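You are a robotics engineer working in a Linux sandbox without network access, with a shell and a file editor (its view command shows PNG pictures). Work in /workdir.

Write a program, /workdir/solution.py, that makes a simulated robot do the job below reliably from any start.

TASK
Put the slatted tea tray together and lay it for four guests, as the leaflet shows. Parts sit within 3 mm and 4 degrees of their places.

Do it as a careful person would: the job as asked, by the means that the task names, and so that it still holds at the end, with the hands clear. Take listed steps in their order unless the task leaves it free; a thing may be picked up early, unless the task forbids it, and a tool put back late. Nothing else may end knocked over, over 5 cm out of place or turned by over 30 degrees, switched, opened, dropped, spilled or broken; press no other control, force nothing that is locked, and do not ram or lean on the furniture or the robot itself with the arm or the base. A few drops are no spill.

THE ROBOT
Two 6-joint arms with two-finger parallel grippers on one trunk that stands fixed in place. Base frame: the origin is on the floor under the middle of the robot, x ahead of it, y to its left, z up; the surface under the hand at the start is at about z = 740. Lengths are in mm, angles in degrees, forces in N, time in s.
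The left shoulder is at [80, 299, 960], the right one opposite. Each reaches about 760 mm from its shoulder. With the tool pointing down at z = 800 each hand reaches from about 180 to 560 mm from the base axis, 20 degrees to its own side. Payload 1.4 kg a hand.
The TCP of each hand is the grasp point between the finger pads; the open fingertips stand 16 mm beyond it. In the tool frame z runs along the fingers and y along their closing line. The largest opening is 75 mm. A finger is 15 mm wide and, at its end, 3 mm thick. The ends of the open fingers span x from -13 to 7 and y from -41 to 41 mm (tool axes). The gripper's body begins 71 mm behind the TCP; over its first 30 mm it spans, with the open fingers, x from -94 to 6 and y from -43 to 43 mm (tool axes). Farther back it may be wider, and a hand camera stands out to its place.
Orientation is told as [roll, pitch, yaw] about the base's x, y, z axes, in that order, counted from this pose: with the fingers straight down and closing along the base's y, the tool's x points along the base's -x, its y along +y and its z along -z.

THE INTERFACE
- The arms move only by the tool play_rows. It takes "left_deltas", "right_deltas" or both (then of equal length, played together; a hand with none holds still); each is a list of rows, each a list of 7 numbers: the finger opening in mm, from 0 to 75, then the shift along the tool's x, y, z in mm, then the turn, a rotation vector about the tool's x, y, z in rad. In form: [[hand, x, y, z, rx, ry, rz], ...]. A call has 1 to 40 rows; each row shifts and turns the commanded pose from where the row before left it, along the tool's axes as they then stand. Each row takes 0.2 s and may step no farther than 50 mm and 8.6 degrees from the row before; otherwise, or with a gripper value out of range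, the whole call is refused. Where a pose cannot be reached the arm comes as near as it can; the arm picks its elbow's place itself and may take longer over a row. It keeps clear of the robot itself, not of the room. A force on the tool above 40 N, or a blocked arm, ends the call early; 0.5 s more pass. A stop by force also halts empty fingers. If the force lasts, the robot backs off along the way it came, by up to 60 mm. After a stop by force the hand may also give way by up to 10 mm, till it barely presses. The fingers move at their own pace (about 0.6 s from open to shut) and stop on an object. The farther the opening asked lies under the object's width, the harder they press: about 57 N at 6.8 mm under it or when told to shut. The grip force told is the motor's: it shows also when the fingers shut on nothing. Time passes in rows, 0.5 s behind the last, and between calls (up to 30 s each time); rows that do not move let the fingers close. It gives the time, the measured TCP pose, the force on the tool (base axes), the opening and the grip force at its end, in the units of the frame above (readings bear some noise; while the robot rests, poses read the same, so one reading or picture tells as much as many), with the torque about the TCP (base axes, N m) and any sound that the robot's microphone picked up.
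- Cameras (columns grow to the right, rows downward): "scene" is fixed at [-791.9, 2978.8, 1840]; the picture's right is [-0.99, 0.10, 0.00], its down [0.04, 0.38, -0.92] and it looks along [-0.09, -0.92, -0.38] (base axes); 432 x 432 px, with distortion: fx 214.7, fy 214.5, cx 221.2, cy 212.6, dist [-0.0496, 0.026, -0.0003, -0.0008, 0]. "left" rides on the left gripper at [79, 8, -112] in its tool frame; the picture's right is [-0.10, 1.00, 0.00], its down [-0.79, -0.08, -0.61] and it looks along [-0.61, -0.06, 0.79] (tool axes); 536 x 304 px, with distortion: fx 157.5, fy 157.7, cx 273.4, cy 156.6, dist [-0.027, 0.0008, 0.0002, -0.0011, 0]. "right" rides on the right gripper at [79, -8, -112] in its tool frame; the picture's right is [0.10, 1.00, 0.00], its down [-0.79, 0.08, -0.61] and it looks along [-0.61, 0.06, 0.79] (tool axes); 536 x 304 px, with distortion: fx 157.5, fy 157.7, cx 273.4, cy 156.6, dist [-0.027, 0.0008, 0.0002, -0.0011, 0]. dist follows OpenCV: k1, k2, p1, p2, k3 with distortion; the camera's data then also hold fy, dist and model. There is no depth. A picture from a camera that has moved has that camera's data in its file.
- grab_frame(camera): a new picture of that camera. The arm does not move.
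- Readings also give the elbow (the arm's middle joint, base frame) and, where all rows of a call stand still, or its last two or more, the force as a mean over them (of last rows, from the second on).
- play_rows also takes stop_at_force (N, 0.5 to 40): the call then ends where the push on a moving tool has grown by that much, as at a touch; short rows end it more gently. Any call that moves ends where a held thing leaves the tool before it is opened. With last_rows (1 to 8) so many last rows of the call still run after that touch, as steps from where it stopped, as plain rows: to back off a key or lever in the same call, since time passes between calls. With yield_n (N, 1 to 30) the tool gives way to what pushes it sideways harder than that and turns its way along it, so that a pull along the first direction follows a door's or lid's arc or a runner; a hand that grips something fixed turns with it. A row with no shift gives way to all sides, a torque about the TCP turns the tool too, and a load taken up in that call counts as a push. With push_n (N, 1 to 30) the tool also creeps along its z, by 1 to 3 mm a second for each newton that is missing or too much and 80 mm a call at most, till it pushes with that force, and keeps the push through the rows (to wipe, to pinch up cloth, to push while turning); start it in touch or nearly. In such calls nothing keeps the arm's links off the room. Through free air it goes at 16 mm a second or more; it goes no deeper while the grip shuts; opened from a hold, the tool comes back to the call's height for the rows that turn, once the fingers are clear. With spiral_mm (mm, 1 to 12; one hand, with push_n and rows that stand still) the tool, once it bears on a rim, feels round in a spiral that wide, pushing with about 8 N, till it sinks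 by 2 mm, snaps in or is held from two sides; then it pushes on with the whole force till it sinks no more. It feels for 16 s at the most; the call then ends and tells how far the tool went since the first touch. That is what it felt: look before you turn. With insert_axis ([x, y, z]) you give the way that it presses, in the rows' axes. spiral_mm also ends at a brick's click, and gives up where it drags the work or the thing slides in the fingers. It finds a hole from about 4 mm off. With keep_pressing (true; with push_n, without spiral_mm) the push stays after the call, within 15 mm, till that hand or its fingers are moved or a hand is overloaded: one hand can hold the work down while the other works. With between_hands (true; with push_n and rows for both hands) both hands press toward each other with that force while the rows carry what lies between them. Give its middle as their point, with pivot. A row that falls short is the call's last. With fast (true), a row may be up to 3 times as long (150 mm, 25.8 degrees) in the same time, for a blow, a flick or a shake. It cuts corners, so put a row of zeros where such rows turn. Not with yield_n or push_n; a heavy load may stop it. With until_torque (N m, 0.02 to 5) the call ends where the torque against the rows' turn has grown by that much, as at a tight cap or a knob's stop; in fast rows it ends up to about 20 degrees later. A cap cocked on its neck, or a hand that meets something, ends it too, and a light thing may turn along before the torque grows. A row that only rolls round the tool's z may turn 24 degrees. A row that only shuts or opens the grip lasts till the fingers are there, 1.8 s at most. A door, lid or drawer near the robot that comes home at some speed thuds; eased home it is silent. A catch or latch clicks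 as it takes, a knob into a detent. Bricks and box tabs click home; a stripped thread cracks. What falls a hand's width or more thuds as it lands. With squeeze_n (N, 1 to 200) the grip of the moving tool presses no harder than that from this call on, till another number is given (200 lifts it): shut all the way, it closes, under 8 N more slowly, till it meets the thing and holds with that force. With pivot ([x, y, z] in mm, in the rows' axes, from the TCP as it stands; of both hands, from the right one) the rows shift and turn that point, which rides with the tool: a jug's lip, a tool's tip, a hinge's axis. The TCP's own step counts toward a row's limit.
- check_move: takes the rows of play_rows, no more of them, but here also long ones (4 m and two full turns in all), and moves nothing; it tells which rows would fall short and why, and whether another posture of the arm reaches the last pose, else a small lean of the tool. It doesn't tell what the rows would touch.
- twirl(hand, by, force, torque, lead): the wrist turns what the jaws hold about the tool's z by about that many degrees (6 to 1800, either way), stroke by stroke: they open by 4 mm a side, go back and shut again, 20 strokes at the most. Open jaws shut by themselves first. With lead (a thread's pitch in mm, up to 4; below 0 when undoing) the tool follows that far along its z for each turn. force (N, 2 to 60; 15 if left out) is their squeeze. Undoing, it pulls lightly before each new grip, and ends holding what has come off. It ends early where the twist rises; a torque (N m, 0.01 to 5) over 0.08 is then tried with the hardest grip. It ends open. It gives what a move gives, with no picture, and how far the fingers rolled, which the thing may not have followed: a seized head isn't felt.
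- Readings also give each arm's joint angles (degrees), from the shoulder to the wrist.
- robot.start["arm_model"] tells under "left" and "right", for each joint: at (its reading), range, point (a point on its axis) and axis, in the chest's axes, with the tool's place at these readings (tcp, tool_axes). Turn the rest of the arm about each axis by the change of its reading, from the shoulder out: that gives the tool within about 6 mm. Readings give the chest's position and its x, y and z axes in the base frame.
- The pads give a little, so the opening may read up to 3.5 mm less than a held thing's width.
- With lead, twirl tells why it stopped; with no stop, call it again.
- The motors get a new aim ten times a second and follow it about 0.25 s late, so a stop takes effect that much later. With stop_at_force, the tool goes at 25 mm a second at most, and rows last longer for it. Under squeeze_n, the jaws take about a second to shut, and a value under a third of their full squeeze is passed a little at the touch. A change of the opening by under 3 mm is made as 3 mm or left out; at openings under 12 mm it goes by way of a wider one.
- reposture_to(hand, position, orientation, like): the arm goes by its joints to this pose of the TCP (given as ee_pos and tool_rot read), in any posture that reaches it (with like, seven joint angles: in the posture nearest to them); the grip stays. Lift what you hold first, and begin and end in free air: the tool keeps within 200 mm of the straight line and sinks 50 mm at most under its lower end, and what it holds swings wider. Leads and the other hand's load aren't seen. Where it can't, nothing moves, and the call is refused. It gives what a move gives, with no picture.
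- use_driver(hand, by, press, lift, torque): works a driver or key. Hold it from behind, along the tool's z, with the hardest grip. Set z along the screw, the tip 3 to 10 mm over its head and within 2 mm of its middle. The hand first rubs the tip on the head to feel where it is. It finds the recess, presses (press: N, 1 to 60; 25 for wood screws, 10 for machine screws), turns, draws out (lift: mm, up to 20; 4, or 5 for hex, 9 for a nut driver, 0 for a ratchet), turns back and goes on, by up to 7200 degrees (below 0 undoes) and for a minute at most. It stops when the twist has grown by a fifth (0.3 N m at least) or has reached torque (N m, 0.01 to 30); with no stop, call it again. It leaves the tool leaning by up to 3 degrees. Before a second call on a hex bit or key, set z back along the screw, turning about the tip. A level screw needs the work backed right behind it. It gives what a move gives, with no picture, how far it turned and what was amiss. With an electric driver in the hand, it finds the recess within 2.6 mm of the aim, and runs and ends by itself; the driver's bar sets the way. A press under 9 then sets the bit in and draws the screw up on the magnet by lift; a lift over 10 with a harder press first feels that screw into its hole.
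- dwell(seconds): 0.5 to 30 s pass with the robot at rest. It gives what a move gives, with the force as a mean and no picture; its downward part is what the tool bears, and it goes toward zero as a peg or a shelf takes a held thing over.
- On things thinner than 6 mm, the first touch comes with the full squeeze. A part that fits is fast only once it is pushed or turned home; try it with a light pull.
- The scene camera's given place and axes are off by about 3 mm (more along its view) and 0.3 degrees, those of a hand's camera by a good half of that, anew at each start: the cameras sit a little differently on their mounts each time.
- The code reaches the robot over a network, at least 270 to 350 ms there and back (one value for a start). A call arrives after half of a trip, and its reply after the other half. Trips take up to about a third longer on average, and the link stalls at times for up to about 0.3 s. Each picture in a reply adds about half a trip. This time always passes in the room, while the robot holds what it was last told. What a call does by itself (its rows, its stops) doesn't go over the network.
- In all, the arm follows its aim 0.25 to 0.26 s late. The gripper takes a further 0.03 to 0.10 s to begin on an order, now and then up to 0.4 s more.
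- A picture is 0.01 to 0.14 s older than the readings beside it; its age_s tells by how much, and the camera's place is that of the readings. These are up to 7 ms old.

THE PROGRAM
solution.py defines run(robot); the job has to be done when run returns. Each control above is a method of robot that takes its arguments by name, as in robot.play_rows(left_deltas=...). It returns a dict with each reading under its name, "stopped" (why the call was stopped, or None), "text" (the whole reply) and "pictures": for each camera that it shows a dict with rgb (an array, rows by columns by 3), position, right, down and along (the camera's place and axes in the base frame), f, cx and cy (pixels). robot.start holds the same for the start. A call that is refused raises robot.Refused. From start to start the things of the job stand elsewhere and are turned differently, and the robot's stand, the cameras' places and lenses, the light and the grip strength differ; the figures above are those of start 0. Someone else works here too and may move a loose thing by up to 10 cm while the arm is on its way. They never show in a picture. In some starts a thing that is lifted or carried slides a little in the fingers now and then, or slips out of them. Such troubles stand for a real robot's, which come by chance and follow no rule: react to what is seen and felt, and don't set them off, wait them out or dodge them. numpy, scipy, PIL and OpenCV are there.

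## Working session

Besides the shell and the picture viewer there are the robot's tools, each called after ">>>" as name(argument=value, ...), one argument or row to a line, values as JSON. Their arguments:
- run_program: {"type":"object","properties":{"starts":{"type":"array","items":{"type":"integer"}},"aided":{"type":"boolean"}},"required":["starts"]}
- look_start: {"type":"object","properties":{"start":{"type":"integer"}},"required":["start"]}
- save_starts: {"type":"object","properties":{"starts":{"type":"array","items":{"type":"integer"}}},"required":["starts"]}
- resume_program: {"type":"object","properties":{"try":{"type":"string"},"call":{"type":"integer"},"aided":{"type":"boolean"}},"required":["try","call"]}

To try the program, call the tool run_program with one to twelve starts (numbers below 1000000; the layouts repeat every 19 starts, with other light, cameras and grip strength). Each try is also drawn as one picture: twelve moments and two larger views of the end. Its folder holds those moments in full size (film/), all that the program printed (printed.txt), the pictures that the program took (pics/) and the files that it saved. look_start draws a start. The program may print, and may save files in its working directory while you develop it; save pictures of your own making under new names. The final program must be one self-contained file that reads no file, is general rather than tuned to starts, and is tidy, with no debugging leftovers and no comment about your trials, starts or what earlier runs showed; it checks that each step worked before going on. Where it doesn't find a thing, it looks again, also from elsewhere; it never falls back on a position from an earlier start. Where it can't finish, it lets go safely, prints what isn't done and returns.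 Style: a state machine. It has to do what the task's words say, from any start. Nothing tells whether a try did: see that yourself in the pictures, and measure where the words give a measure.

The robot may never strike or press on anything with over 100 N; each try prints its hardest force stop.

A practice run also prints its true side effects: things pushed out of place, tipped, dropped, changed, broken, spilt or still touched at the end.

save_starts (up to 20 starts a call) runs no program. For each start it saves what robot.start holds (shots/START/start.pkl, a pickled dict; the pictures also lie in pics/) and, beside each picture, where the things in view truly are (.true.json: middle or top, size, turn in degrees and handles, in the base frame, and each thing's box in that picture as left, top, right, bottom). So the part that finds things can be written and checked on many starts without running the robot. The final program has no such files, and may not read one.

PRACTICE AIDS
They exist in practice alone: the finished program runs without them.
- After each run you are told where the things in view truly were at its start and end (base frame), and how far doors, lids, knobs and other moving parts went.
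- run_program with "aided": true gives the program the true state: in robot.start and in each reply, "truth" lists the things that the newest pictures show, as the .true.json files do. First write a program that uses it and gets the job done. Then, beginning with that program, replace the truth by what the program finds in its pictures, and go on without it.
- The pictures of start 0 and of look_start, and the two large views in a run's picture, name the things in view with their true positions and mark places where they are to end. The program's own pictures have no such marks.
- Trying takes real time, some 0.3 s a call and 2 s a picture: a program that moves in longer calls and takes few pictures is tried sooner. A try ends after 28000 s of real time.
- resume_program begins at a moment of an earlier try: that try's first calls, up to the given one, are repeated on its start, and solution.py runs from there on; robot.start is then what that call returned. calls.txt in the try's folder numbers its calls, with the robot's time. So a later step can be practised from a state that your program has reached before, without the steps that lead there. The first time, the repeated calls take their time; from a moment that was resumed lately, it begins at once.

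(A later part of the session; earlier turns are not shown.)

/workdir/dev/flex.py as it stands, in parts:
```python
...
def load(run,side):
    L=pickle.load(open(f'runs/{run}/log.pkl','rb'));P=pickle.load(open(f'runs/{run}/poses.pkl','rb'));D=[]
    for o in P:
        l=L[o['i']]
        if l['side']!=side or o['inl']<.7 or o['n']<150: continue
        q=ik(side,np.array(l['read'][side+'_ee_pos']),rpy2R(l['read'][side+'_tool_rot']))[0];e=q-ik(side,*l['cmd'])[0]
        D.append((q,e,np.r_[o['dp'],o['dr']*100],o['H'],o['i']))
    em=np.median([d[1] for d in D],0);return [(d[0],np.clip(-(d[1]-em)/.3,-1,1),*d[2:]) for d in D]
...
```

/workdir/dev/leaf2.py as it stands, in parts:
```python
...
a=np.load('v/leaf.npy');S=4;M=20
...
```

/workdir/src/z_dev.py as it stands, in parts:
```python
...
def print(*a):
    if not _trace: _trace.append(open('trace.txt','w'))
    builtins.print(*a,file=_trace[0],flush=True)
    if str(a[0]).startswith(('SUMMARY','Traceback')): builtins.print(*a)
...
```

>>> run_program(
  starts=[100,101,102,103,104,105,106,107,108,109,110,111],
  aided=true,
)

```text
start 100: the program ran to its end; ended at 1175 s after 846 calls; force stops 0; side effects: none; picture: runs/027_start100/film.png
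truly, at the start (base frame, mm): drip pan middle [382.0, 601.0, 752.0], turned 0.0 degrees; slat middle [260.0, 108.0, 746.0], turned 15.0 degrees; slat middle [344.0, 53.0, 746.0], turned 169.0 degrees; slat middle [408.0, 20.0, 746.0], turned -179.0 degrees; slat middle [471.0, 106.0, 746.0], turned -1.0 degrees; slat middle [525.0, 91.0, 746.0], turned 1.0 degrees; slat middle [615.0, 12.0, 746.0], turned -25.0 degrees; clay teapot middle [388.0, 793.0, 768.0], turned -15.0 degrees; clay teapot lid middle [285.0, 768.0, 754.0], turned -4.0 degrees; tea pitcher middle [486.0, -49.0, 773.0], turned 67.0 degrees; tea sieve middle [427.0, -156.0, 753.0], turned -174.0 degrees; tasting cup middle [596.0, 521.0, 756.0], turned 88.0 degrees; tasting cup middle [535.0, 404.0, 756.0], turned -154.0 degrees; tasting cup middle [537.0, 309.0, 756.0], turned -78.0 degrees; tasting cup middle [600.0, 232.0, 756.0], turned -113.0 degrees; tea tray frame middle [370.0, 350.0, 764.0], turned -90.0 degrees
truly, at the end (base frame, mm): drip pan middle [371.0, 351.0, 760.0], turned 90.0 degrees; slat middle [370.0, 450.0, 782.0], turned 90.0 degrees; slat middle [371.0, 410.0, 782.0], turned -90.0 degrees; slat middle [371.0, 330.0, 782.0], turned -90.0 degrees; slat middle [369.0, 370.0, 782.0], turned 90.0 degrees; slat middle [370.0, 290.0, 782.0], turned 90.0 degrees; slat middle [369.0, 251.0, 782.0], turned -90.0 degrees; clay teapot middle [404.0, 410.0, 816.0], turned -89.0 degrees; clay teapot lid middle [403.0, 411.0, 851.0], turned 111.0 degrees; tea pitcher middle [405.0, 291.0, 821.0], turned 90.0 degrees; tea sieve middle [406.0, 291.0, 853.0], turned -172.0 degrees; tasting cup middle [323.0, 256.0, 804.0], turned 138.0 degrees; tasting cup middle [322.0, 442.0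, 804.0], turned -103.0 degrees; tasting cup middle [322.0, 380.0, 804.0], turned -47.0 degrees; tasting cup middle [323.0, 321.0, 804.0], turned -111.0 degrees; tea tray frame middle [370.0, 350.0, 764.0], turned -90.0 degrees
SUMMARY troubles 0 states 155 [('pitcher', 2), ('cup 1', 2)] undone []

start 101: the program ran to its end; ended at 1132 s after 719 calls; force stops 0; side effects: none; picture: runs/027_start101/film.png
truly, at the start (base frame, mm): drip pan middle [395.0, 590.0, 752.0], turned 0.0 degrees; slat middle [277.0, 79.0, 746.0], turned -3.0 degrees; slat middle [341.0, 114.0, 746.0], turned 1.0 degrees; slat middle [401.0, 67.0, 746.0], turned -6.0 degrees; slat middle [476.0, 74.0, 746.0], turned 1.0 degrees; slat middle [525.0, 91.0, 746.0], turned 1.0 degrees; slat middle [646.0, 15.0, 746.0], turned -72.0 degrees; clay teapot middle [434.0, 774.0, 768.0], turned -100.0 degrees; clay teapot lid middle [254.0, 714.0, 754.0], turned -74.0 degrees; tea pitcher middle [471.0, -95.0, 773.0], turned -11.0 degrees; tea sieve middle [315.0, -127.0, 753.0], turned 99.0 degrees; tasting cup middle [573.0, 544.0, 756.0], turned 125.0 degrees; tasting cup middle [600.0, 293.0, 756.0], turned 84.0 degrees; tasting cup middle [521.0, 334.0, 756.0], turned 154.0 degrees; tasting cup middle [594.0, 206.0, 756.0], turned 125.0 degrees; tea tray frame middle [370.0, 350.0, 764.0], turned -90.0 degrees
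truly, at the end (base frame, mm): drip pan middle [368.0, 350.0, 760.0], turned 90.0 degrees; slat middle [370.0, 450.0, 782.0], turned 90.0 degrees; slat middle [370.0, 410.0, 782.0], turned 90.0 degrees; slat middle [369.0, 370.0, 782.0], turned 90.0 degrees; slat middle [371.0, 330.0, 782.0], turned 90.0 degrees; slat middle [371.0, 290.0, 782.0], turned 90.0 degrees; slat middle [370.0, 250.0, 782.0], turned -90.0 degrees; clay teapot middle [406.0, 409.0, 816.0], turned -90.0 degrees; clay teapot lid middle [406.0, 412.0, 851.0], turned -143.0 degrees; tea pitcher middle [406.0, 289.0, 821.0], turned 91.0 degrees; tea sieve middle [407.0, 290.0, 853.0], turned -68.0 degrees; tasting cup middle [324.0, 259.0, 804.0], turned -174.0 degrees; tasting cup middle [324.0, 318.0, 804.0], turned 35.0 degrees; tasting cup middle [322.0, 442.0, 804.0], turned -104.0 degrees; tasting cup middle [324.0, 382.0, 804.0], turned -3.0 degrees; tea tray frame middle [370.0, 350.0, 764.0], turned -90.0 degrees
SUMMARY troubles 0 states 155 [('cup 4', 2)] undone []

start 102: the program ran to its end; ended at 1073 s after 680 calls; force stops 0; side effects: none; picture: runs/027_start102/film.png
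truly, at the start (base frame, mm): drip pan middle [377.0, 614.0, 752.0], turned -16.0 degrees; slat middle [285.0, 77.0, 746.0], turned 1.0 degrees; slat middle [357.0, 78.0, 746.0], turned 0.0 degrees; slat middle [409.0, 61.0, 746.0], turned 4.0 degrees; slat middle [472.0, 103.0, 746.0], turned 3.0 degrees; slat middle [531.0, 122.0, 746.0], turned -1.0 degrees; slat middle [659.0, 32.0, 746.0], turned 67.0 degrees; clay teapot middle [458.0, 823.0, 768.0], turned 138.0 degrees; clay teapot lid middle [295.0, 817.0, 754.0], turned -4.0 degrees; tea pitcher middle [476.0, -135.0, 773.0], turned 58.0 degrees; tea sieve middle [323.0, -75.0, 753.0], turned 21.0 degrees; tasting cup middle [497.0, 470.0, 756.0], turned -91.0 degrees; tasting cup middle [562.0, 380.0, 756.0], turned 155.0 degrees; tasting cup middle [564.0, 551.0, 756.0], turned 150.0 degrees; tea tray frame middle [370.0, 350.0, 764.0], turned -90.0 degrees
truly, at the end (base frame, mm): drip pan middle [370.0, 350.0, 760.0], turned 90.0 degrees; slat middle [369.0, 449.0, 782.0], turned 90.0 degrees; slat middle [370.0, 369.0, 782.0], turned 90.0 degrees; slat middle [369.0, 329.0, 782.0], turned 90.0 degrees; slat middle [369.0, 409.0, 782.0], turned 90.0 degrees; slat middle [371.0, 290.0, 782.0], turned 90.0 degrees; slat middle [369.0, 250.0, 782.0], turned 90.0 degrees; clay teapot middle [405.0, 408.0, 816.0], turned -90.0 degrees; clay teapot lid middle [404.0, 409.0, 851.0], turned -19.0 degrees; tea pitcher middle [404.0, 290.0, 821.0], turned 91.0 degrees; tea sieve middle [403.0, 289.0, 853.0], turned -28.0 degrees; tasting cup middle [324.0, 381.0, 804.0], turned -161.0 degrees; tasting cup middle [322.0, 442.0, 804.0], turned -55.0 degrees; tasting cup middle [323.0, 256.0, 804.0],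 turned -161.0 degrees; tasting cup middle [323.0, 319.0, 804.0], turned -1.0 degrees; tea tray frame middle [370.0, 349.0, 764.0], turned -90.0 degrees
SUMMARY troubles 1 states 156 [('cup 4', 2)] undone []

start 103: the program ran to its end; ended at 952 s after 648 calls; force stops 0; side effects: none; picture: runs/027_start103/film.png
truly, at the start (base frame, mm): drip pan middle [329.0, 597.0, 752.0], turned 1.0 degrees; slat middle [231.0, 119.0, 746.0], turned 0.0 degrees; slat middle [283.0, 89.0, 746.0], turned 5.0 degrees; slat middle [364.0, 77.0, 746.0], turned 0.0 degrees; slat middle [427.0, 107.0, 746.0], turned -1.0 degrees; slat middle [475.0, 91.0, 746.0], turned 1.0 degrees; slat middle [547.0, 105.0, 746.0], turned 6.0 degrees; clay teapot middle [332.0, 766.0, 768.0], turned -119.0 degrees; clay teapot lid middle [237.0, 779.0, 754.0], turned -17.0 degrees; tea pitcher middle [670.0, 72.0, 773.0], turned -50.0 degrees; tea sieve middle [406.0, -79.0, 753.0], turned 113.0 degrees; tasting cup middle [545.0, 522.0, 756.0], turned 87.0 degrees; tasting cup middle [484.0, 413.0, 756.0], turned 126.0 degrees; tasting cup middle [529.0, 314.0, 756.0], turned 58.0 degrees; tasting cup middle [480.0, 236.0, 756.0], turned -92.0 degrees; tea tray frame middle [320.0, 350.0, 764.0], turned -90.0 degrees
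truly, at the end (base frame, mm): drip pan middle [319.0, 351.0, 760.0], turned 90.0 degrees; slat middle [320.0, 370.0, 782.0], turned 90.0 degrees; slat middle [321.0, 411.0, 782.0], turned 90.0 degrees; slat middle [320.0, 450.0, 782.0], turned 90.0 degrees; slat middle [320.0, 330.0, 782.0], turned 90.0 degrees; slat middle [320.0, 291.0, 782.0], turned 90.0 degrees; slat middle [321.0, 251.0, 782.0], turned 90.0 degrees; clay teapot middle [355.0, 410.0, 816.0], turned -90.0 degrees; clay teapot lid middle [354.0, 411.0, 851.0], turned -75.0 degrees; tea pitcher middle [357.0, 290.0, 821.0], turned 91.0 degrees; tea sieve middle [356.0, 291.0, 853.0], turned 111.0 degrees; tasting cup middle [273.0, 257.0, 804.0], turned 103.0 degrees; tasting cup middle [273.0, 381.0, 804.0], turned 122.0 degrees; tasting cup middle [273.0, 319.0, 804.0], turned 75.0 degrees; tasting cup middle [272.0, 443.0, 804.0], turned -65.0 degrees; tea tray frame middle [320.0, 350.0, 764.0], turned -90.0 degrees
SUMMARY troubles 0 states 137 [] undone []

start 104: the program ran to its end; ended at 1204 s after 810 calls; force stops 0; side effects: none; picture: runs/027_start104/film.png
truly, at the start (base frame, mm): drip pan middle [416.0, 614.0, 752.0], turned -5.0 degrees; slat middle [332.0, 116.0, 746.0], turned -9.0 degrees; slat middle [394.0, 86.0, 746.0], turned 1.0 degrees; slat middle [449.0, 118.0, 746.0], turned -4.0 degrees; slat middle [512.0, 88.0, 746.0], turned 5.0 degrees; slat middle [571.0, 105.0, 746.0], turned -2.0 degrees; slat middle [654.0, 59.0, 746.0], turned -10.0 degrees; clay teapot middle [535.0, 779.0, 768.0], turned 47.0 degrees; clay teapot lid middle [369.0, 786.0, 754.0], turned 151.0 degrees; tea pitcher middle [382.0, -199.0, 773.0],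 turned -89.0 degrees; tea sieve middle [354.0, -56.0, 753.0], turned 117.0 degrees; tasting cup middle [618.0, 531.0, 756.0], turned 151.0 degrees; tasting cup middle [556.0, 438.0, 756.0], turned -106.0 degrees; tasting cup middle [665.0, 318.0, 756.0], turned -96.0 degrees; tasting cup middle [590.0, 350.0, 756.0], turned -89.0 degrees; tea tray frame middle [420.0, 350.0, 764.0], turned -90.0 degrees
truly, at the end (base frame, mm): drip pan middle [422.0, 350.0, 760.0], turned 90.0 degrees; slat middle [421.0, 450.0, 782.0], turned 90.0 degrees; slat middle [420.0, 370.0, 782.0], turned 90.0 degrees; slat middle [420.0, 410.0, 782.0], turned 90.0 degrees; slat middle [421.0, 330.0, 782.0], turned 90.0 degrees; slat middle [421.0, 290.0, 782.0], turned -90.0 degrees; slat middle [420.0, 250.0, 782.0], turned 90.0 degrees; clay teapot middle [456.0, 409.0, 816.0], turned -90.0 degrees; clay teapot lid middle [455.0, 410.0, 851.0], turned 136.0 degrees; tea pitcher middle [455.0, 289.0, 821.0], turned 91.0 degrees; tea sieve middle [455.0, 289.0, 853.0], turned -163.0 degrees; tasting cup middle [375.0, 258.0, 804.0], turned 171.0 degrees; tasting cup middle [373.0, 380.0, 804.0], turned -36.0 degrees; tasting cup middle [373.0, 321.0, 804.0], turned -147.0 degrees; tasting cup middle [372.0, 443.0, 804.0], turned 71.0 degrees; tea tray frame middle [420.0, 350.0, 764.0], turned -90.0 degrees
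SUMMARY troubles 0 states 160 [('pitcher', 2)] undone []

start 105: the program ran to its end; ended at 1028 s after 685 calls; force stops 0; side effects: none; picture: runs/027_start105/film.png
truly, at the start (base frame, mm): drip pan middle [309.0, 593.0, 752.0], turned 0.0 degrees; slat middle [209.0, 95.0, 746.0], turned 1.0 degrees; slat middle [301.0, 73.0, 746.0], turned -5.0 degrees; slat middle [365.0, 78.0, 746.0], turned -178.0 degrees; slat middle [415.0, 99.0, 746.0], turned 0.0 degrees; slat middle [485.0, 68.0, 746.0], turned -3.0 degrees; slat middle [635.0, 34.0, 746.0], turned 47.0 degrees; clay teapot middle [459.0, 770.0, 768.0], turned 161.0 degrees; clay teapot lid middle [258.0, 765.0, 754.0], turned 132.0 degrees; tea pitcher middle [271.0, -118.0, 773.0], turned 70.0 degrees; tea sieve middle [396.0, -80.0, 753.0], turned -72.0 degrees; tasting cup middle [539.0, 538.0, 756.0], turned -109.0 degrees; tasting cup middle [529.0, 421.0, 756.0], turned -55.0 degrees; tasting cup middle [451.0, 331.0, 756.0], turned -94.0 degrees; tasting cup middle [528.0, 318.0, 756.0], turned 116.0 degrees; tea tray frame middle [320.0, 350.0, 764.0], turned -90.0 degrees
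truly, at the end (base frame, mm): drip pan middle [319.0, 350.0, 760.0], turned 90.0 degrees; slat middle [321.0, 250.0, 782.0], turned 90.0 degrees; slat middle [320.0, 450.0, 782.0], turned 90.0 degrees; slat middle [319.0, 370.0, 782.0], turned -90.0 degrees; slat middle [320.0, 330.0, 782.0], turned 90.0 degrees; slat middle [321.0, 410.0, 782.0], turned 90.0 degrees; slat middle [320.0, 290.0, 782.0], turned 90.0 degrees; clay teapot middle [354.0, 408.0, 816.0], turned -91.0 degrees; clay teapot lid middle [355.0, 409.0, 851.0], turned -177.0 degrees; tea pitcher middle [355.0, 290.0, 821.0], turned 91.0 degrees; tea sieve middle [355.0, 290.0, 853.0], turned 61.0 degrees; tasting cup middle [273.0, 257.0, 804.0], turned 14.0 degrees; tasting cup middle [273.0, 380.0, 804.0], turned -44.0 degrees; tasting cup middle [274.0, 320.0, 804.0], turned 17.0 degrees; tasting cup middle [272.0, 442.0, 804.0], turned 107.0 degrees; tea tray frame middle [320.0, 350.0, 764.0], turned -90.0 degrees
SUMMARY troubles 3 states 159 [] undone []

start 106: the program ran to its end; ended at 1005 s after 659 calls; force stops 0; side effects: none; picture: runs/027_start106/film.png
truly, at the start (base frame, mm): drip pan middle [361.0, -9.0, 752.0], turned 1.0 degrees; slat middle [233.0, -534.0, 746.0], turned -1.0 degrees; slat middle [299.0, -519.0, 746.0], turned 2.0 degrees; slat middle [359.0, -507.0, 746.0], turned -5.0 degrees; slat middle [414.0, -531.0, 746.0], turned -1.0 degrees; slat middle [470.0, -535.0, 746.0], turned 5.0 degrees; slat middle [544.0, -501.0, 746.0], turned -4.0 degrees; clay teapot middle [456.0, 217.0, 768.0], turned -73.0 degrees; clay teapot lid middle [298.0, 162.0, 754.0], turned -74.0 degrees; tea pitcher middle [401.0, -684.0, 773.0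], turned 139.0 degrees; tea sieve middle [302.0, -736.0, 753.0], turned -25.0 degrees; tasting cup middle [529.0, -97.0, 756.0], turned 149.0 degrees; tasting cup middle [518.0, -207.0, 756.0], turned -88.0 degrees; tasting cup middle [473.0, -281.0, 756.0], turned 136.0 degrees; tasting cup middle [517.0, -362.0, 756.0], turned -6.0 degrees; tea tray frame middle [320.0, -250.0, 764.0], turned -90.0 degrees
truly, at the end (base frame, mm): drip pan middle [320.0, -250.0, 760.0], turned 90.0 degrees; slat middle [320.0, -310.0, 782.0], turned 90.0 degrees; slat middle [320.0, -151.0, 782.0], turned 90.0 degrees; slat middle [320.0, -190.0, 782.0], turned 90.0 degrees; slat middle [320.0, -230.0, 782.0], turned 90.0 degrees; slat middle [320.0, -271.0, 782.0], turned 90.0 degrees; slat middle [321.0, -350.0, 782.0], turned 90.0 degrees; clay teapot middle [355.0, -193.0, 816.0], turned -90.0 degrees; clay teapot lid middle [354.0, -192.0, 851.0], turned -15.0 degrees; tea pitcher middle [355.0, -309.0, 821.0], turned 92.0 degrees; tea sieve middle [354.0, -309.0, 853.0], turned -73.0 degrees; tasting cup middle [273.0, -342.0, 804.0], turned -83.0 degrees; tasting cup middle [272.0, -282.0, 804.0], turned -58.0 degrees; tasting cup middle [274.0, -220.0, 804.0], turned -164.0 degrees; tasting cup middle [273.0, -158.0, 804.0], turned 155.0 degrees; tea tray frame middle [320.0, -250.0, 764.0], turned -90.0 degrees
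SUMMARY troubles 0 states 140 [('drip pan', 2)] undone []

start 107: the program ran to its end; ended at 1012 s after 662 calls; force stops 0; side effects: none; picture: runs/027_start107/film.png
truly, at the start (base frame, mm): drip pan middle [322.0, 605.0, 752.0], turned -3.0 degrees; slat middle [223.0, 81.0, 746.0], turned -2.0 degrees; slat middle [289.0, 61.0, 746.0], turned -5.0 degrees; slat middle [359.0, 77.0, 746.0], turned -6.0 degrees; slat middle [416.0, 115.0, 746.0], turned -2.0 degrees; slat middle [475.0, 91.0, 746.0], turned 1.0 degrees; slat middle [621.0, 97.0, 746.0], turned -77.0 degrees; clay teapot middle [407.0, 774.0, 768.0], turned 155.0 degrees; clay teapot lid middle [300.0, 735.0, 754.0], turned -104.0 degrees; tea pitcher middle [342.0, -135.0, 773.0], turned 150.0 degrees; tea sieve middle [599.0, -5.0, 753.0], turned 88.0 degrees; tasting cup middle [551.0, 534.0, 756.0], turned 33.0 degrees; tasting cup middle [464.0, 448.0, 756.0], turned -72.0 degrees; tasting cup middle [475.0, 298.0, 756.0], turned 150.0 degrees; tasting cup middle [555.0, 272.0, 756.0], turned -16.0 degrees; tea tray frame middle [320.0, 350.0, 764.0], turned -90.0 degrees
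truly, at the end (base frame, mm): drip pan middle [321.0, 351.0, 760.0], turned 90.0 degrees; slat middle [319.0, 290.0, 782.0], turned 90.0 degrees; slat middle [319.0, 449.0, 782.0], turned 90.0 degrees; slat middle [320.0, 409.0, 782.0], turned 90.0 degrees; slat middle [319.0, 369.0, 782.0], turned 90.0 degrees; slat middle [319.0, 329.0, 782.0], turned 90.0 degrees; slat middle [319.0, 250.0, 782.0], turned -90.0 degrees; clay teapot middle [356.0, 408.0, 816.0], turned -90.0 degrees; clay teapot lid middle [356.0, 410.0, 851.0], turned 75.0 degrees; tea pitcher middle [354.0, 289.0, 821.0], turned 90.0 degrees; tea sieve middle [354.0, 290.0, 853.0], turned 106.0 degrees; tasting cup middle [273.0, 257.0, 804.0], turned 173.0 degrees; tasting cup middle [273.0, 442.0, 804.0], turned 15.0 degrees; tasting cup middle [273.0, 380.0, 804.0], turned -163.0 degrees; tasting cup middle [272.0, 318.0, 804.0], turned -7.0 degrees; tea tray frame middle [320.0, 349.0, 764.0], turned -90.0 degrees
SUMMARY troubles 0 states 149 [] undone []

start 108: the program ran to its end; ended at 998 s after 636 calls; force stops 0; side effects: none; picture: runs/027_start108/film.png
truly, at the start (base frame, mm): drip pan middle [328.0, 12.0, 752.0], turned -3.0 degrees; slat middle [220.0, -518.0, 746.0], turned -6.0 degrees; slat middle [288.0, -524.0, 746.0], turned -4.0 degrees; slat middle [348.0, -491.0, 746.0], turned -2.0 degrees; slat middle [409.0, -482.0, 746.0], turned 9.0 degrees; slat middle [492.0, -503.0, 746.0], turned -10.0 degrees; slat middle [602.0, -597.0, 746.0], turned 5.0 degrees; clay teapot middle [505.0, 196.0, 768.0], turned -100.0 degrees; clay teapot lid middle [242.0, 150.0, 754.0], turned 149.0 degrees; tea pitcher middle [392.0, -652.0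, 773.0], turned -101.0 degrees; tea sieve middle [343.0, -745.0, 753.0], turned -56.0 degrees; tasting cup middle [491.0, -167.0, 756.0], turned -80.0 degrees; tasting cup middle [540.0, -31.0, 756.0], turned -86.0 degrees; tasting cup middle [505.0, -373.0, 756.0], turned -15.0 degrees; tasting cup middle [483.0, -260.0, 756.0], turned 31.0 degrees; tea tray frame middle [320.0, -250.0, 764.0], turned -90.0 degrees
truly, at the end (base frame, mm): drip pan middle [320.0, -248.0, 760.0], turned 90.0 degrees; slat middle [320.0, -150.0, 782.0], turned 90.0 degrees; slat middle [319.0, -190.0, 782.0], turned 90.0 degrees; slat middle [320.0, -230.0, 782.0], turned 90.0 degrees; slat middle [320.0, -270.0, 782.0], turned 90.0 degrees; slat middle [320.0, -309.0, 782.0], turned 90.0 degrees; slat middle [320.0, -349.0, 782.0], turned 90.0 degrees; clay teapot middle [354.0, -191.0, 816.0], turned -90.0 degrees; clay teapot lid middle [355.0, -190.0, 851.0], turned 93.0 degrees; tea pitcher middle [355.0, -310.0, 821.0], turned 89.0 degrees; tea sieve middle [355.0, -309.0, 853.0], turned -176.0 degrees; tasting cup middle [272.0, -219.0, 804.0], turned -78.0 degrees; tasting cup middle [274.0, -344.0, 804.0], turned -35.0 degrees; tasting cup middle [274.0, -281.0, 804.0], turned 92.0 degrees; tea tray frame middle [320.0, -249.0, 764.0], turned -90.0 degrees
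SUMMARY troubles 0 states 145 [] undone []

start 109: the program ran to its end; ended at 996 s after 643 calls; force stops 0; side effects: none; picture: runs/027_start109/film.png
truly, at the start (base frame, mm): drip pan middle [387.0, 640.0, 752.0], turned 6.0 degrees; slat middle [262.0, 65.0, 746.0], turned -1.0 degrees; slat middle [347.0, 84.0, 746.0], turned 7.0 degrees; slat middle [407.0, 71.0, 746.0], turned 2.0 degrees; slat middle [457.0, 74.0, 746.0], turned 1.0 degrees; slat middle [590.0, 176.0, 746.0], turned 4.0 degrees; slat middle [672.0, 21.0, 746.0], turned 65.0 degrees; clay teapot middle [318.0, 802.0, 768.0], turned -173.0 degrees; clay teapot lid middle [579.0, 779.0, 754.0], turned 101.0 degrees; tea pitcher middle [509.0, -69.0, 773.0], turned -110.0 degrees; tea sieve middle [355.0, -92.0, 753.0], turned -160.0 degrees; tasting cup middle [532.0, 453.0, 756.0], turned -165.0 degrees; tasting cup middle [570.0, 564.0, 756.0], turned -4.0 degrees; tasting cup middle [524.0, 339.0, 756.0], turned 107.0 degrees; tasting cup middle [510.0, 200.0, 756.0], turned 7.0 degrees; tea tray frame middle [370.0, 350.0, 764.0], turned -90.0 degrees
truly, at the end (base frame, mm): drip pan middle [370.0, 351.0, 760.0], turned 90.0 degrees; slat middle [370.0, 450.0, 782.0], turned 90.0 degrees; slat middle [370.0, 411.0, 782.0], turned 90.0 degrees; slat middle [371.0, 330.0, 782.0], turned 90.0 degrees; slat middle [371.0, 371.0, 782.0], turned 90.0 degrees; slat middle [370.0, 291.0, 782.0], turned -90.0 degrees; slat middle [370.0, 251.0, 782.0], turned 90.0 degrees; clay teapot middle [405.0, 408.0, 816.0], turned -90.0 degrees; clay teapot lid middle [405.0, 409.0, 851.0], turned 21.0 degrees; tea pitcher middle [404.0, 290.0, 821.0], turned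 89.0 degrees; tea sieve middle [404.0, 290.0, 853.0], turned -10.0 degrees; tasting cup middle [323.0, 443.0, 804.0], turned -35.0 degrees; tasting cup middle [323.0, 255.0, 804.0], turned 47.0 degrees; tasting cup middle [323.0, 318.0, 804.0], turned 148.0 degrees; tasting cup middle [322.0, 381.0, 804.0], turned 178.0 degrees; tea tray frame middle [370.0, 350.0, 764.0], turned -90.0 degrees
SUMMARY troubles 0 states 157 [] undone []

start 110: the program ran to its end; ended at 1123 s after 746 calls; force stops 0; side effects: none; picture: runs/027_start110/film.png
truly, at the start (base frame, mm): drip pan middle [373.0, 626.0, 752.0], turned -3.0 degrees; slat middle [286.0, 114.0, 746.0], turned 8.0 degrees; slat middle [352.0, 89.0, 746.0], turned 0.0 degrees; slat middle [412.0, 102.0, 746.0], turned -3.0 degrees; slat middle [470.0, 107.0, 746.0], turned 5.0 degrees; slat middle [526.0, 82.0, 746.0], turned 3.0 degrees; slat middle [662.0, 7.0, 746.0], turned -128.0 degrees; clay teapot middle [376.0, 779.0, 768.0], turned -42.0 degrees; clay teapot lid middle [633.0, 619.0, 754.0], turned 2.0 degrees; tea pitcher middle [503.0, -83.0, 773.0], turned 50.0 degrees; tea sieve middle [305.0, -74.0, 753.0], turned -69.0 degrees; tasting cup middle [578.0, 542.0, 756.0], turned -98.0 degrees; tasting cup middle [502.0, 392.0, 756.0], turned -90.0 degrees; tasting cup middle [587.0, 470.0, 756.0], turned 4.0 degrees; tasting cup middle [578.0, 384.0, 756.0], turned 115.0 degrees; tea tray frame middle [370.0, 350.0, 764.0], turned -90.0 degrees
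truly, at the end (base frame, mm): drip pan middle [370.0, 349.0, 760.0], turned 90.0 degrees; slat middle [371.0, 449.0, 782.0], turned 90.0 degrees; slat middle [370.0, 410.0, 782.0], turned 90.0 degrees; slat middle [369.0, 369.0, 782.0], turned 90.0 degrees; slat middle [371.0, 329.0, 782.0], turned 90.0 degrees; slat middle [370.0, 290.0, 782.0], turned 90.0 degrees; slat middle [371.0, 250.0, 782.0], turned -90.0 degrees; clay teapot middle [405.0, 408.0, 816.0], turned -90.0 degrees; clay teapot lid middle [405.0, 409.0, 851.0], turned 163.0 degrees; tea pitcher middle [406.0, 290.0, 821.0], turned 91.0 degrees; tea sieve middle [406.0, 290.0, 853.0], turned -77.0 degrees; tasting cup middle [323.0, 256.0, 804.0], turned -48.0 degrees; tasting cup middle [323.0, 441.0, 804.0], turned -59.0 degrees; tasting cup middle [323.0, 318.0, 804.0], turned -94.0 degrees; tasting cup middle [323.0, 380.0, 804.0], turned -44.0 degrees; tea tray frame middle [370.0, 349.0, 764.0], turned -90.0 degrees
SUMMARY troubles 0 states 156 [('pitcher', 2), ('teapot', 2)] undone []

start 111: the program ran to its end; ended at 868 s after 562 calls; force stops 0; side effects: none; picture: runs/027_start111/film.png
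truly, at the start (base frame, mm): drip pan middle [337.0, 627.0, 752.0], turned -7.0 degrees; slat middle [228.0, 112.0, 746.0], turned -3.0 degrees; slat middle [294.0, 61.0, 746.0], turned 2.0 degrees; slat middle [355.0, 107.0, 746.0], turned 3.0 degrees; slat middle [410.0, 99.0, 746.0], turned -4.0 degrees; slat middle [471.0, 72.0, 746.0], turned -1.0 degrees; slat middle [532.0, 169.0, 746.0], turned 177.0 degrees; clay teapot middle [359.0, 851.0, 768.0], turned -50.0 degrees; tea pitcher middle [310.0, -147.0, 773.0], turned 0.0 degrees; tea sieve middle [405.0, -98.0, 753.0], turned 130.0 degrees; tasting cup middle [475.0, 479.0, 756.0], turned -73.0 degrees; tasting cup middle [545.0, 401.0, 756.0], turned -13.0 degrees; tasting cup middle [526.0, 314.0, 756.0], turned 112.0 degrees; tasting cup middle [629.0, 109.0, 756.0], turned 33.0 degrees; tea tray frame middle [320.0, 350.0, 764.0], turned -90.0 degrees; jasmine middle [375.0, -690.0, 758.0], turned -65.0 degrees
truly, at the end (base frame, mm): drip pan middle [320.0, 351.0, 760.0], turned 90.0 degrees; slat middle [321.0, 250.0, 782.0], turned 90.0 degrees; slat middle [320.0, 450.0, 782.0], turned 90.0 degrees; slat middle [321.0, 410.0, 782.0], turned 90.0 degrees; slat middle [321.0, 370.0, 782.0], turned 90.0 degrees; slat middle [320.0, 330.0, 782.0], turned 90.0 degrees; slat middle [321.0, 290.0, 782.0], turned -90.0 degrees; clay teapot middle [355.0, 409.0, 816.0], turned -90.0 degrees; clay teapot lid middle [354.0, 409.0, 851.0], turned -154.0 degrees; tea pitcher middle [356.0, 289.0, 821.0], turned 90.0 degrees; tea sieve middle [356.0, 289.0, 853.0], turned 48.0 degrees; tasting cup middle [273.0, 380.0, 804.0], turned 35.0 degrees; tasting cup middle [272.0, 318.0, 804.0], turned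 -5.0 degrees; tasting cup middle [272.0, 443.0, 804.0], turned 100.0 degrees; tasting cup middle [273.0, 258.0, 804.0], turned 112.0 degrees; tea tray frame middle [320.0, 350.0, 764.0], turned -90.0 degrees
SUMMARY troubles 0 states 141 [] undone []
```

```bash
cd /workdir; ls start0/pics pics | head -20; python3 - <<'E'
import json,glob
f=glob.glob('shots/0/pics/*left*.true.json')[0];d=json.load(open(f));print(type(d), str(d)[:1500])
E
```

```text
pics:

start0/pics:
000_left.json
000_left.png
000_right.json
000_right.png
000_scene.json
000_scene.png
<class 'dict'> {'time_s': 0.0, 'things': [{'name': 'drip pan', 'centre': [419.0, 589.0, 752.0], 'size': [234.0, 134.0, 25.0], 'yaw': 2.0, 'tilt': 0, 'foot_top_z': [740.0, 765.0], 'box': [367, 84, 463, 179]}, {'name': 'slat', 'centre': [314.0, 63.0, 746.0], 'size': [30.0, 158.0, 12.0], 'yaw': 3.0, 'tilt': 0, 'foot_top_z': [740.0, 752.0], 'box': [143, 106, 214, 130]}, {'name': 'slat', 'centre': [388.0, 90.0, 746.0], 'size': [30.0, 158.0, 12.0], 'yaw': -7.0, 'tilt': 0, 'foot_top_z': [740.0, 752.0], 'box': [169, 138, 234, 151]}, {'name': 'slat', 'centre': [459.0, 75.0, 746.0], 'size': [30.0, 158.0, 12.0], 'yaw': -7.0, 'tilt': 0, 'foot_top_z': [740.0, 752.0], 'box': [176, 160, 211, 171]}, {'name': 'slat', 'centre': [515.0, 99.0, 746.0], 'size': [30.0, 158.0, 12.0], 'yaw': 0.0, 'tilt': 0, 'foot_top_z': [740.0, 752.0], 'box': [235, 173, 248, 184]}, {'name': 'slat', 'centre': [571.0, 60.0, 746.0], 'size': [30.0, 158.0, 12.0], 'yaw': -4.0, 'tilt': 0, 'foot_top_z': [740.0, 752.0], 'box': [235, 189, 240, 197]}, {'name': 'slat', 'centre': [737.0, 167.0, 746.0], 'size': [30.0, 158.0, 12.0], 'yaw': 94.0, 'tilt': 0, 'foot_top_z': [740.0, 752.0], 'box': [247, 207, 264, 230]}, {'name': 'clay teapot', 'centre': [436.0, 734.0, 768.0], 'size':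 [113.0, 57.0, 57.0], 'yaw': -87.0, 'tilt': 0, 'foot_top_z': [740.0, 797.0], 'box': [448, 130, 498, 158]}, {'name': 'clay teapot lid', 'centre': [361.0, 767.0, 754.0], 'size': [42.0, 42.0, 29.0], 'yaw': -117.0, 'tilt': 0, 'foot_top_z': [740.0, 769.0], 'box': [482, 99, 506
```

View /workdir/start0/pics/000_left.png

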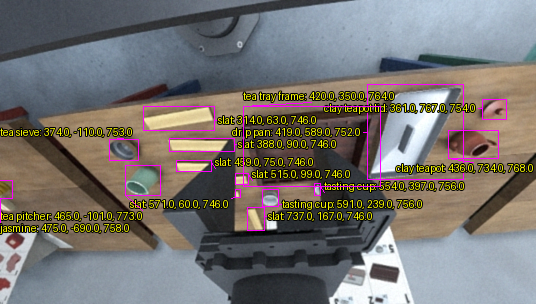

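```bash
cd /workdir; ls -lt v | tail -60 | awk '{print $5,$6,$7,$8,$9}'; ls -ltr dev | awk '{print $5,$8,$9}' | head -70; ls runs | head -12
```

```text
    
868713 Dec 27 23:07 a.png
876408 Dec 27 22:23 b.png
680834 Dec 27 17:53 s_sieve.png
708642 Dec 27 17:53 s_pitcher.png
664455 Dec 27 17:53 s_cup.png
543467 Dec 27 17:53 s_lid.png
861184 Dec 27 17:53 s_teapot.png
518672 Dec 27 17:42 c_tea_sieve.png
552054 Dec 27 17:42 c_tea_pitcher.png
500332 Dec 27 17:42 c_tasting_cup.png
428564 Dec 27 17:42 c_clay_teapot_lid.png
635267 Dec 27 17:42 c_clay_teapot.png
635267 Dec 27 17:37 c6.png
479736 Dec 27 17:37 c5.png
526877 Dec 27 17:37 c4.png
490896 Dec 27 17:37 c3.png
428564 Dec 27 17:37 c2.png
279064 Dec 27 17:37 c1.png
12964748 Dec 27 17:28 leaf.npy
2624402 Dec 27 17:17 m16.png
3531083 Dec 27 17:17 m12.png
3721327 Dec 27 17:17 m8.png
3718177 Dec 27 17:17 m4.png
3936429 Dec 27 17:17 m0.png
  
1596 17:20 base.py
1696 17:20 ex1.py
4332 17:22 ex2.py
3284 17:28 leaf.py
927 17:31 leaf2.py
1248 17:32 kfit.py
1517 17:33 kin.py
2208 17:33 ex3.py
900 17:37 fr.py
751 17:37 crops.py
2420 17:38 exlib.py
1716 17:38 ex4.py
943 17:39 selfv.py
6640 17:40 vis0.py
903 17:40 poses.py
2436 17:41 flex.py
1477 17:41 ortho.py
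1373 17:48 mount.py
3749 17:53 sh.py
130 17:53 stack.py
2620 17:54 col.py
1010 18:00 lib.py
2046 18:00 gfit.py
2009 18:02 replay.py
2132 18:03 pin.py
2061 18:03 tomo.py
5653 18:14 old_solution.py
999 18:52 mapv.py
563 18:56 top.py
353 18:59 sub.py
410 19:04 res.py
1019 19:19 errs.py
1629 19:36 moves.py
1100 19:37 sync.py
828 19:59 crop.py
4818 20:03 ba.py
2241 20:04 held.py
803 20:29 st.py
2077 20:32 runlib.py
1235 20:45 off.py
640 21:14 slips.py
871 21:33 t1.py
727 21:33 t2.py
2381 21:34 plan.py
499 21:37 t4.py
1456 21:37 t3.py
598 22:24 cut.py
1393 22:28 fall.py
2092 22:29 fall2.py
1214 22:32 t5.py
437 22:34 tr.sh
002_start4
003_start0
004_start12
005_start11
005_start17
005_start6
006_start17
007_start0
008_start0
009_start0
009_start15
009_start7
```

```bash
cd /workdir; cat dev/leaf.py dev/leaf2.py; python3 -c "
import numpy as np;a=np.load('v/leaf.npy');print(a.shape,a.dtype,a.min(),a.max())
import cv2;cv2.imwrite('v/a.png',cv2.resize(np.clip(a,0,255).astype('uint8')[...,::-1],None,fx=1,fy=1))"
```

```text
import pickle,cv2,numpy as np
L=pickle.load(open('runs/004_start12/log.pkl','rb'))
def K_(p): return np.array([[p['f'],0,p['cx']],[0,p['fy'],p['cy']],[0,0,1]])
def proj(p,xy):
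    o,_=cv2.projectPoints(np.c_[xy,np.ones(len(xy))],np.zeros(3),np.zeros(3),K_(p),p['dist']);return o[:,0]
def unproj(p,uv): return cv2.undistortPoints(np.array(uv,float)[:,None],K_(p),p['dist'])[:,0]
S=4;M=20
gx,gy=np.meshgrid(np.arange(-136-M,136+M+.01,1/S),np.arange(88+M,-88-M-.01,-1/S))
def warp(p,H):
    q=cv2.perspectiveTransform(np.c_[gx.ravel(),gy.ravel()][None],H)[0]
    x,y=q[:,0],q[:,1];r2=x*x+y*y;k1,k2,p1,p2,_=p['dist'];k=1+k1*r2+k2*r2*r2
    u=p['f']*(x*k+2*p1*x*y+p2*(r2+2*x*x))+p['cx'];v=p['fy']*(y*k+p1*(r2+2*y*y)+2*p2*x*y)+p['cy']
    return cv2.remap(p['rgb'].astype(np.float32),u.reshape(gx.shape).astype(np.float32),v.reshape(gx.shape).astype(np.float32),cv2.INTER_CUBIC)
C=np.array([[-136,88],[136,88],[136,-88],[-136,-88]],np.float32)
outs=[]
for i in range(4,14):
    p=L[i]['pic'];g=cv2.cvtColor(p['rgb'],cv2.COLOR_RGB2GRAY)
    m=(cv2.GaussianBlur(g,(0,0),.7)<75).astype(np.uint8);m[125:]=0
    cs,_=cv2.findContours(m,cv2.RETR_EXTERNAL,cv2.CHAIN_APPROX_NONE)
    best=None
    for c in cs:
        h=cv2.convexHull(c);a=cv2.approxPolyDP(h,2.5,True)
        if len(a)==4 and cv2.contourArea(a)>2000 and (best is None or a[:,0,0].mean()<best[:,0].mean()): best=a[:,0].astype(float)
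    if best is None: print(i,'no');continue
    b=best[np.argsort(-best[:,1])];top=b[:2][np.argsort(-b[:2,0])];bot=b[2:][np.argsort(b[2:,0])]
    H=cv2.getPerspectiveTransform(C,unproj(p,np.r_[top,bot]).astype(np.float32))
    for it in range(4):
        w=warp(p,H).mean(2);lines=[]
        for side in range(4):
            pts=[]
            for t in np.linspace(-.9,.9,30):
                if side%2==0:
                    x=t*136;s=1 if side==0 else -1;ys=s*(88+np.arange(-6,9,.25));prof=np.array([w[int(round((88+M-y)*S)),int((x+136+M)*S)-6:int((x+136+M)*S)+6].mean() for y in ys]);co=ys
                else:
                    y=t*88;s=1 if side==1 else -1;xs=s*(136+np.arange(-6,9,.25));prof=np.array([w[int((88+M-y)*S)-6:int((88+M-y)*S)+6,int(round((xx+136+M)*S))].mean() for xx in xs]);co=xs
                k0=prof.argmin();half=(prof.min()+prof[-8:].mean())/2;k=k0+np.argmax(prof[k0:]>half)
                c=co[k-1]+(co[k]-co[k-1])*(half-prof[k-1])/(prof[k]-prof[k-1])
                pts.append((x,c) if side%2==0 else (c,y))
            vx,vy,x0,y0=cv2.fitLine(np.array(pts,np.float32),cv2.DIST_HUBER,0,.01,.01).ravel();lines.append(np.array([vy,-vx,vx*y0-vy*x0]))
        cs=np.array([np.cross(lines[k-1],lines[k]) for k in range(4)]);cs=(cs[:,:2]/cs[:,2:]).astype(np.float32)
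        H=H@cv2.getPerspectiveTransform(C,cs)
    print(i,np.abs(cs-C).max())
    w=warp(p,H);outs.append(w/w[:30].mean()*220)
a=np.mean(outs,0);np.save('v/leaf.npy',a)
a=a+1.2*(a-cv2.GaussianBlur(a,(0,0),7))
im=np.clip(a,0,255).astype(np.uint8)[:,:,::-1].copy()
for x in range(-140,141,20): cv2.line(im,(int((x+136+M)*S),0),(int((x+136+M)*S),30),(255,0,0));cv2.putText(im,str(x),(int((x+136+M)*S)-15,45),0,.45,(255,0,0))
for y in range(-80,81,20): cv2.line(im,(0,int((88+M-y)*S)),(30,int((88+M-y)*S)),(255,0,0));cv2.putText(im,str(y),(32,int((88+M-y)*S)+5),0,.45,(255,0,0))
cv2.imwrite('v/a.png',im)
import numpy as np,cv2
from scipy.ndimage import map_coordinates
from scipy.optimize import minimize
a=np.load('v/leaf.npy');S=4;M=20
def samp(im,x,y): return map_coordinates(im,[(88+M-y)*S,(x+136+M)*S],order=1)
g=a.mean(2);th=np.linspace(0,2*np.pi,90,endpoint=False)
def fitc(im,c,r0,r1):
    rs=np.arange(r0,r1,.5)
    f=lambda p:np.var(samp(im,p[0]+np.outer(rs,np.cos(th)),p[1]+np.outer(rs,np.sin(th))*p[2]),axis=1).sum()
    return minimize(f,[*c,1],method='Nelder-Mead').x.round(3)
for c in [(-93,-47),(-31,-47),(31,-47),(93,-47)]: print('cup',fitc(g,c,8,22))
print('pot',fitc(a[:,:,0],(-60,35),2,24));print('sieve',fitc(g,(60,35),15,27))
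xs=np.arange(-130,130,.25);pr=np.mean([samp(a[:,:,0]-a[:,:,2],xs,np.full_like(xs,y)) for y in range(-18,-5)],0)
h=(np.percentile(pr,80)+np.percentile(pr,5))/2;k=np.where(np.diff(np.sign(pr-h)))[0];e=xs[k]+.25*(h-pr[k])/(pr[k+1]-pr[k]);print(e.round(1),((e[::2]+e[1::2])/2).round(2))
(865, 1249, 3) float32 25.105925 244.77695
```

```bash
cd /workdir; python3 dev/leaf2.py; python3 dev/leaf.py >/dev/null && echo ok
```

```text
cup [-93.136 -47.431   1.004]
cup [-31.127 -47.441   0.999]
cup [ 31.281 -47.609   0.989]
cup [ 93.348 -47.67    0.989]
pot [-59.64   34.735   0.995]
sieve [60.526 34.541  1.001]
[-114.1  -86.1  -73.7  -46.3  -33.5   -6.6    6.9   33.8   46.3   74.6
   86.1  115.5] [-100.13  -60.04  -20.01   20.36   60.46  100.79]
ok
```

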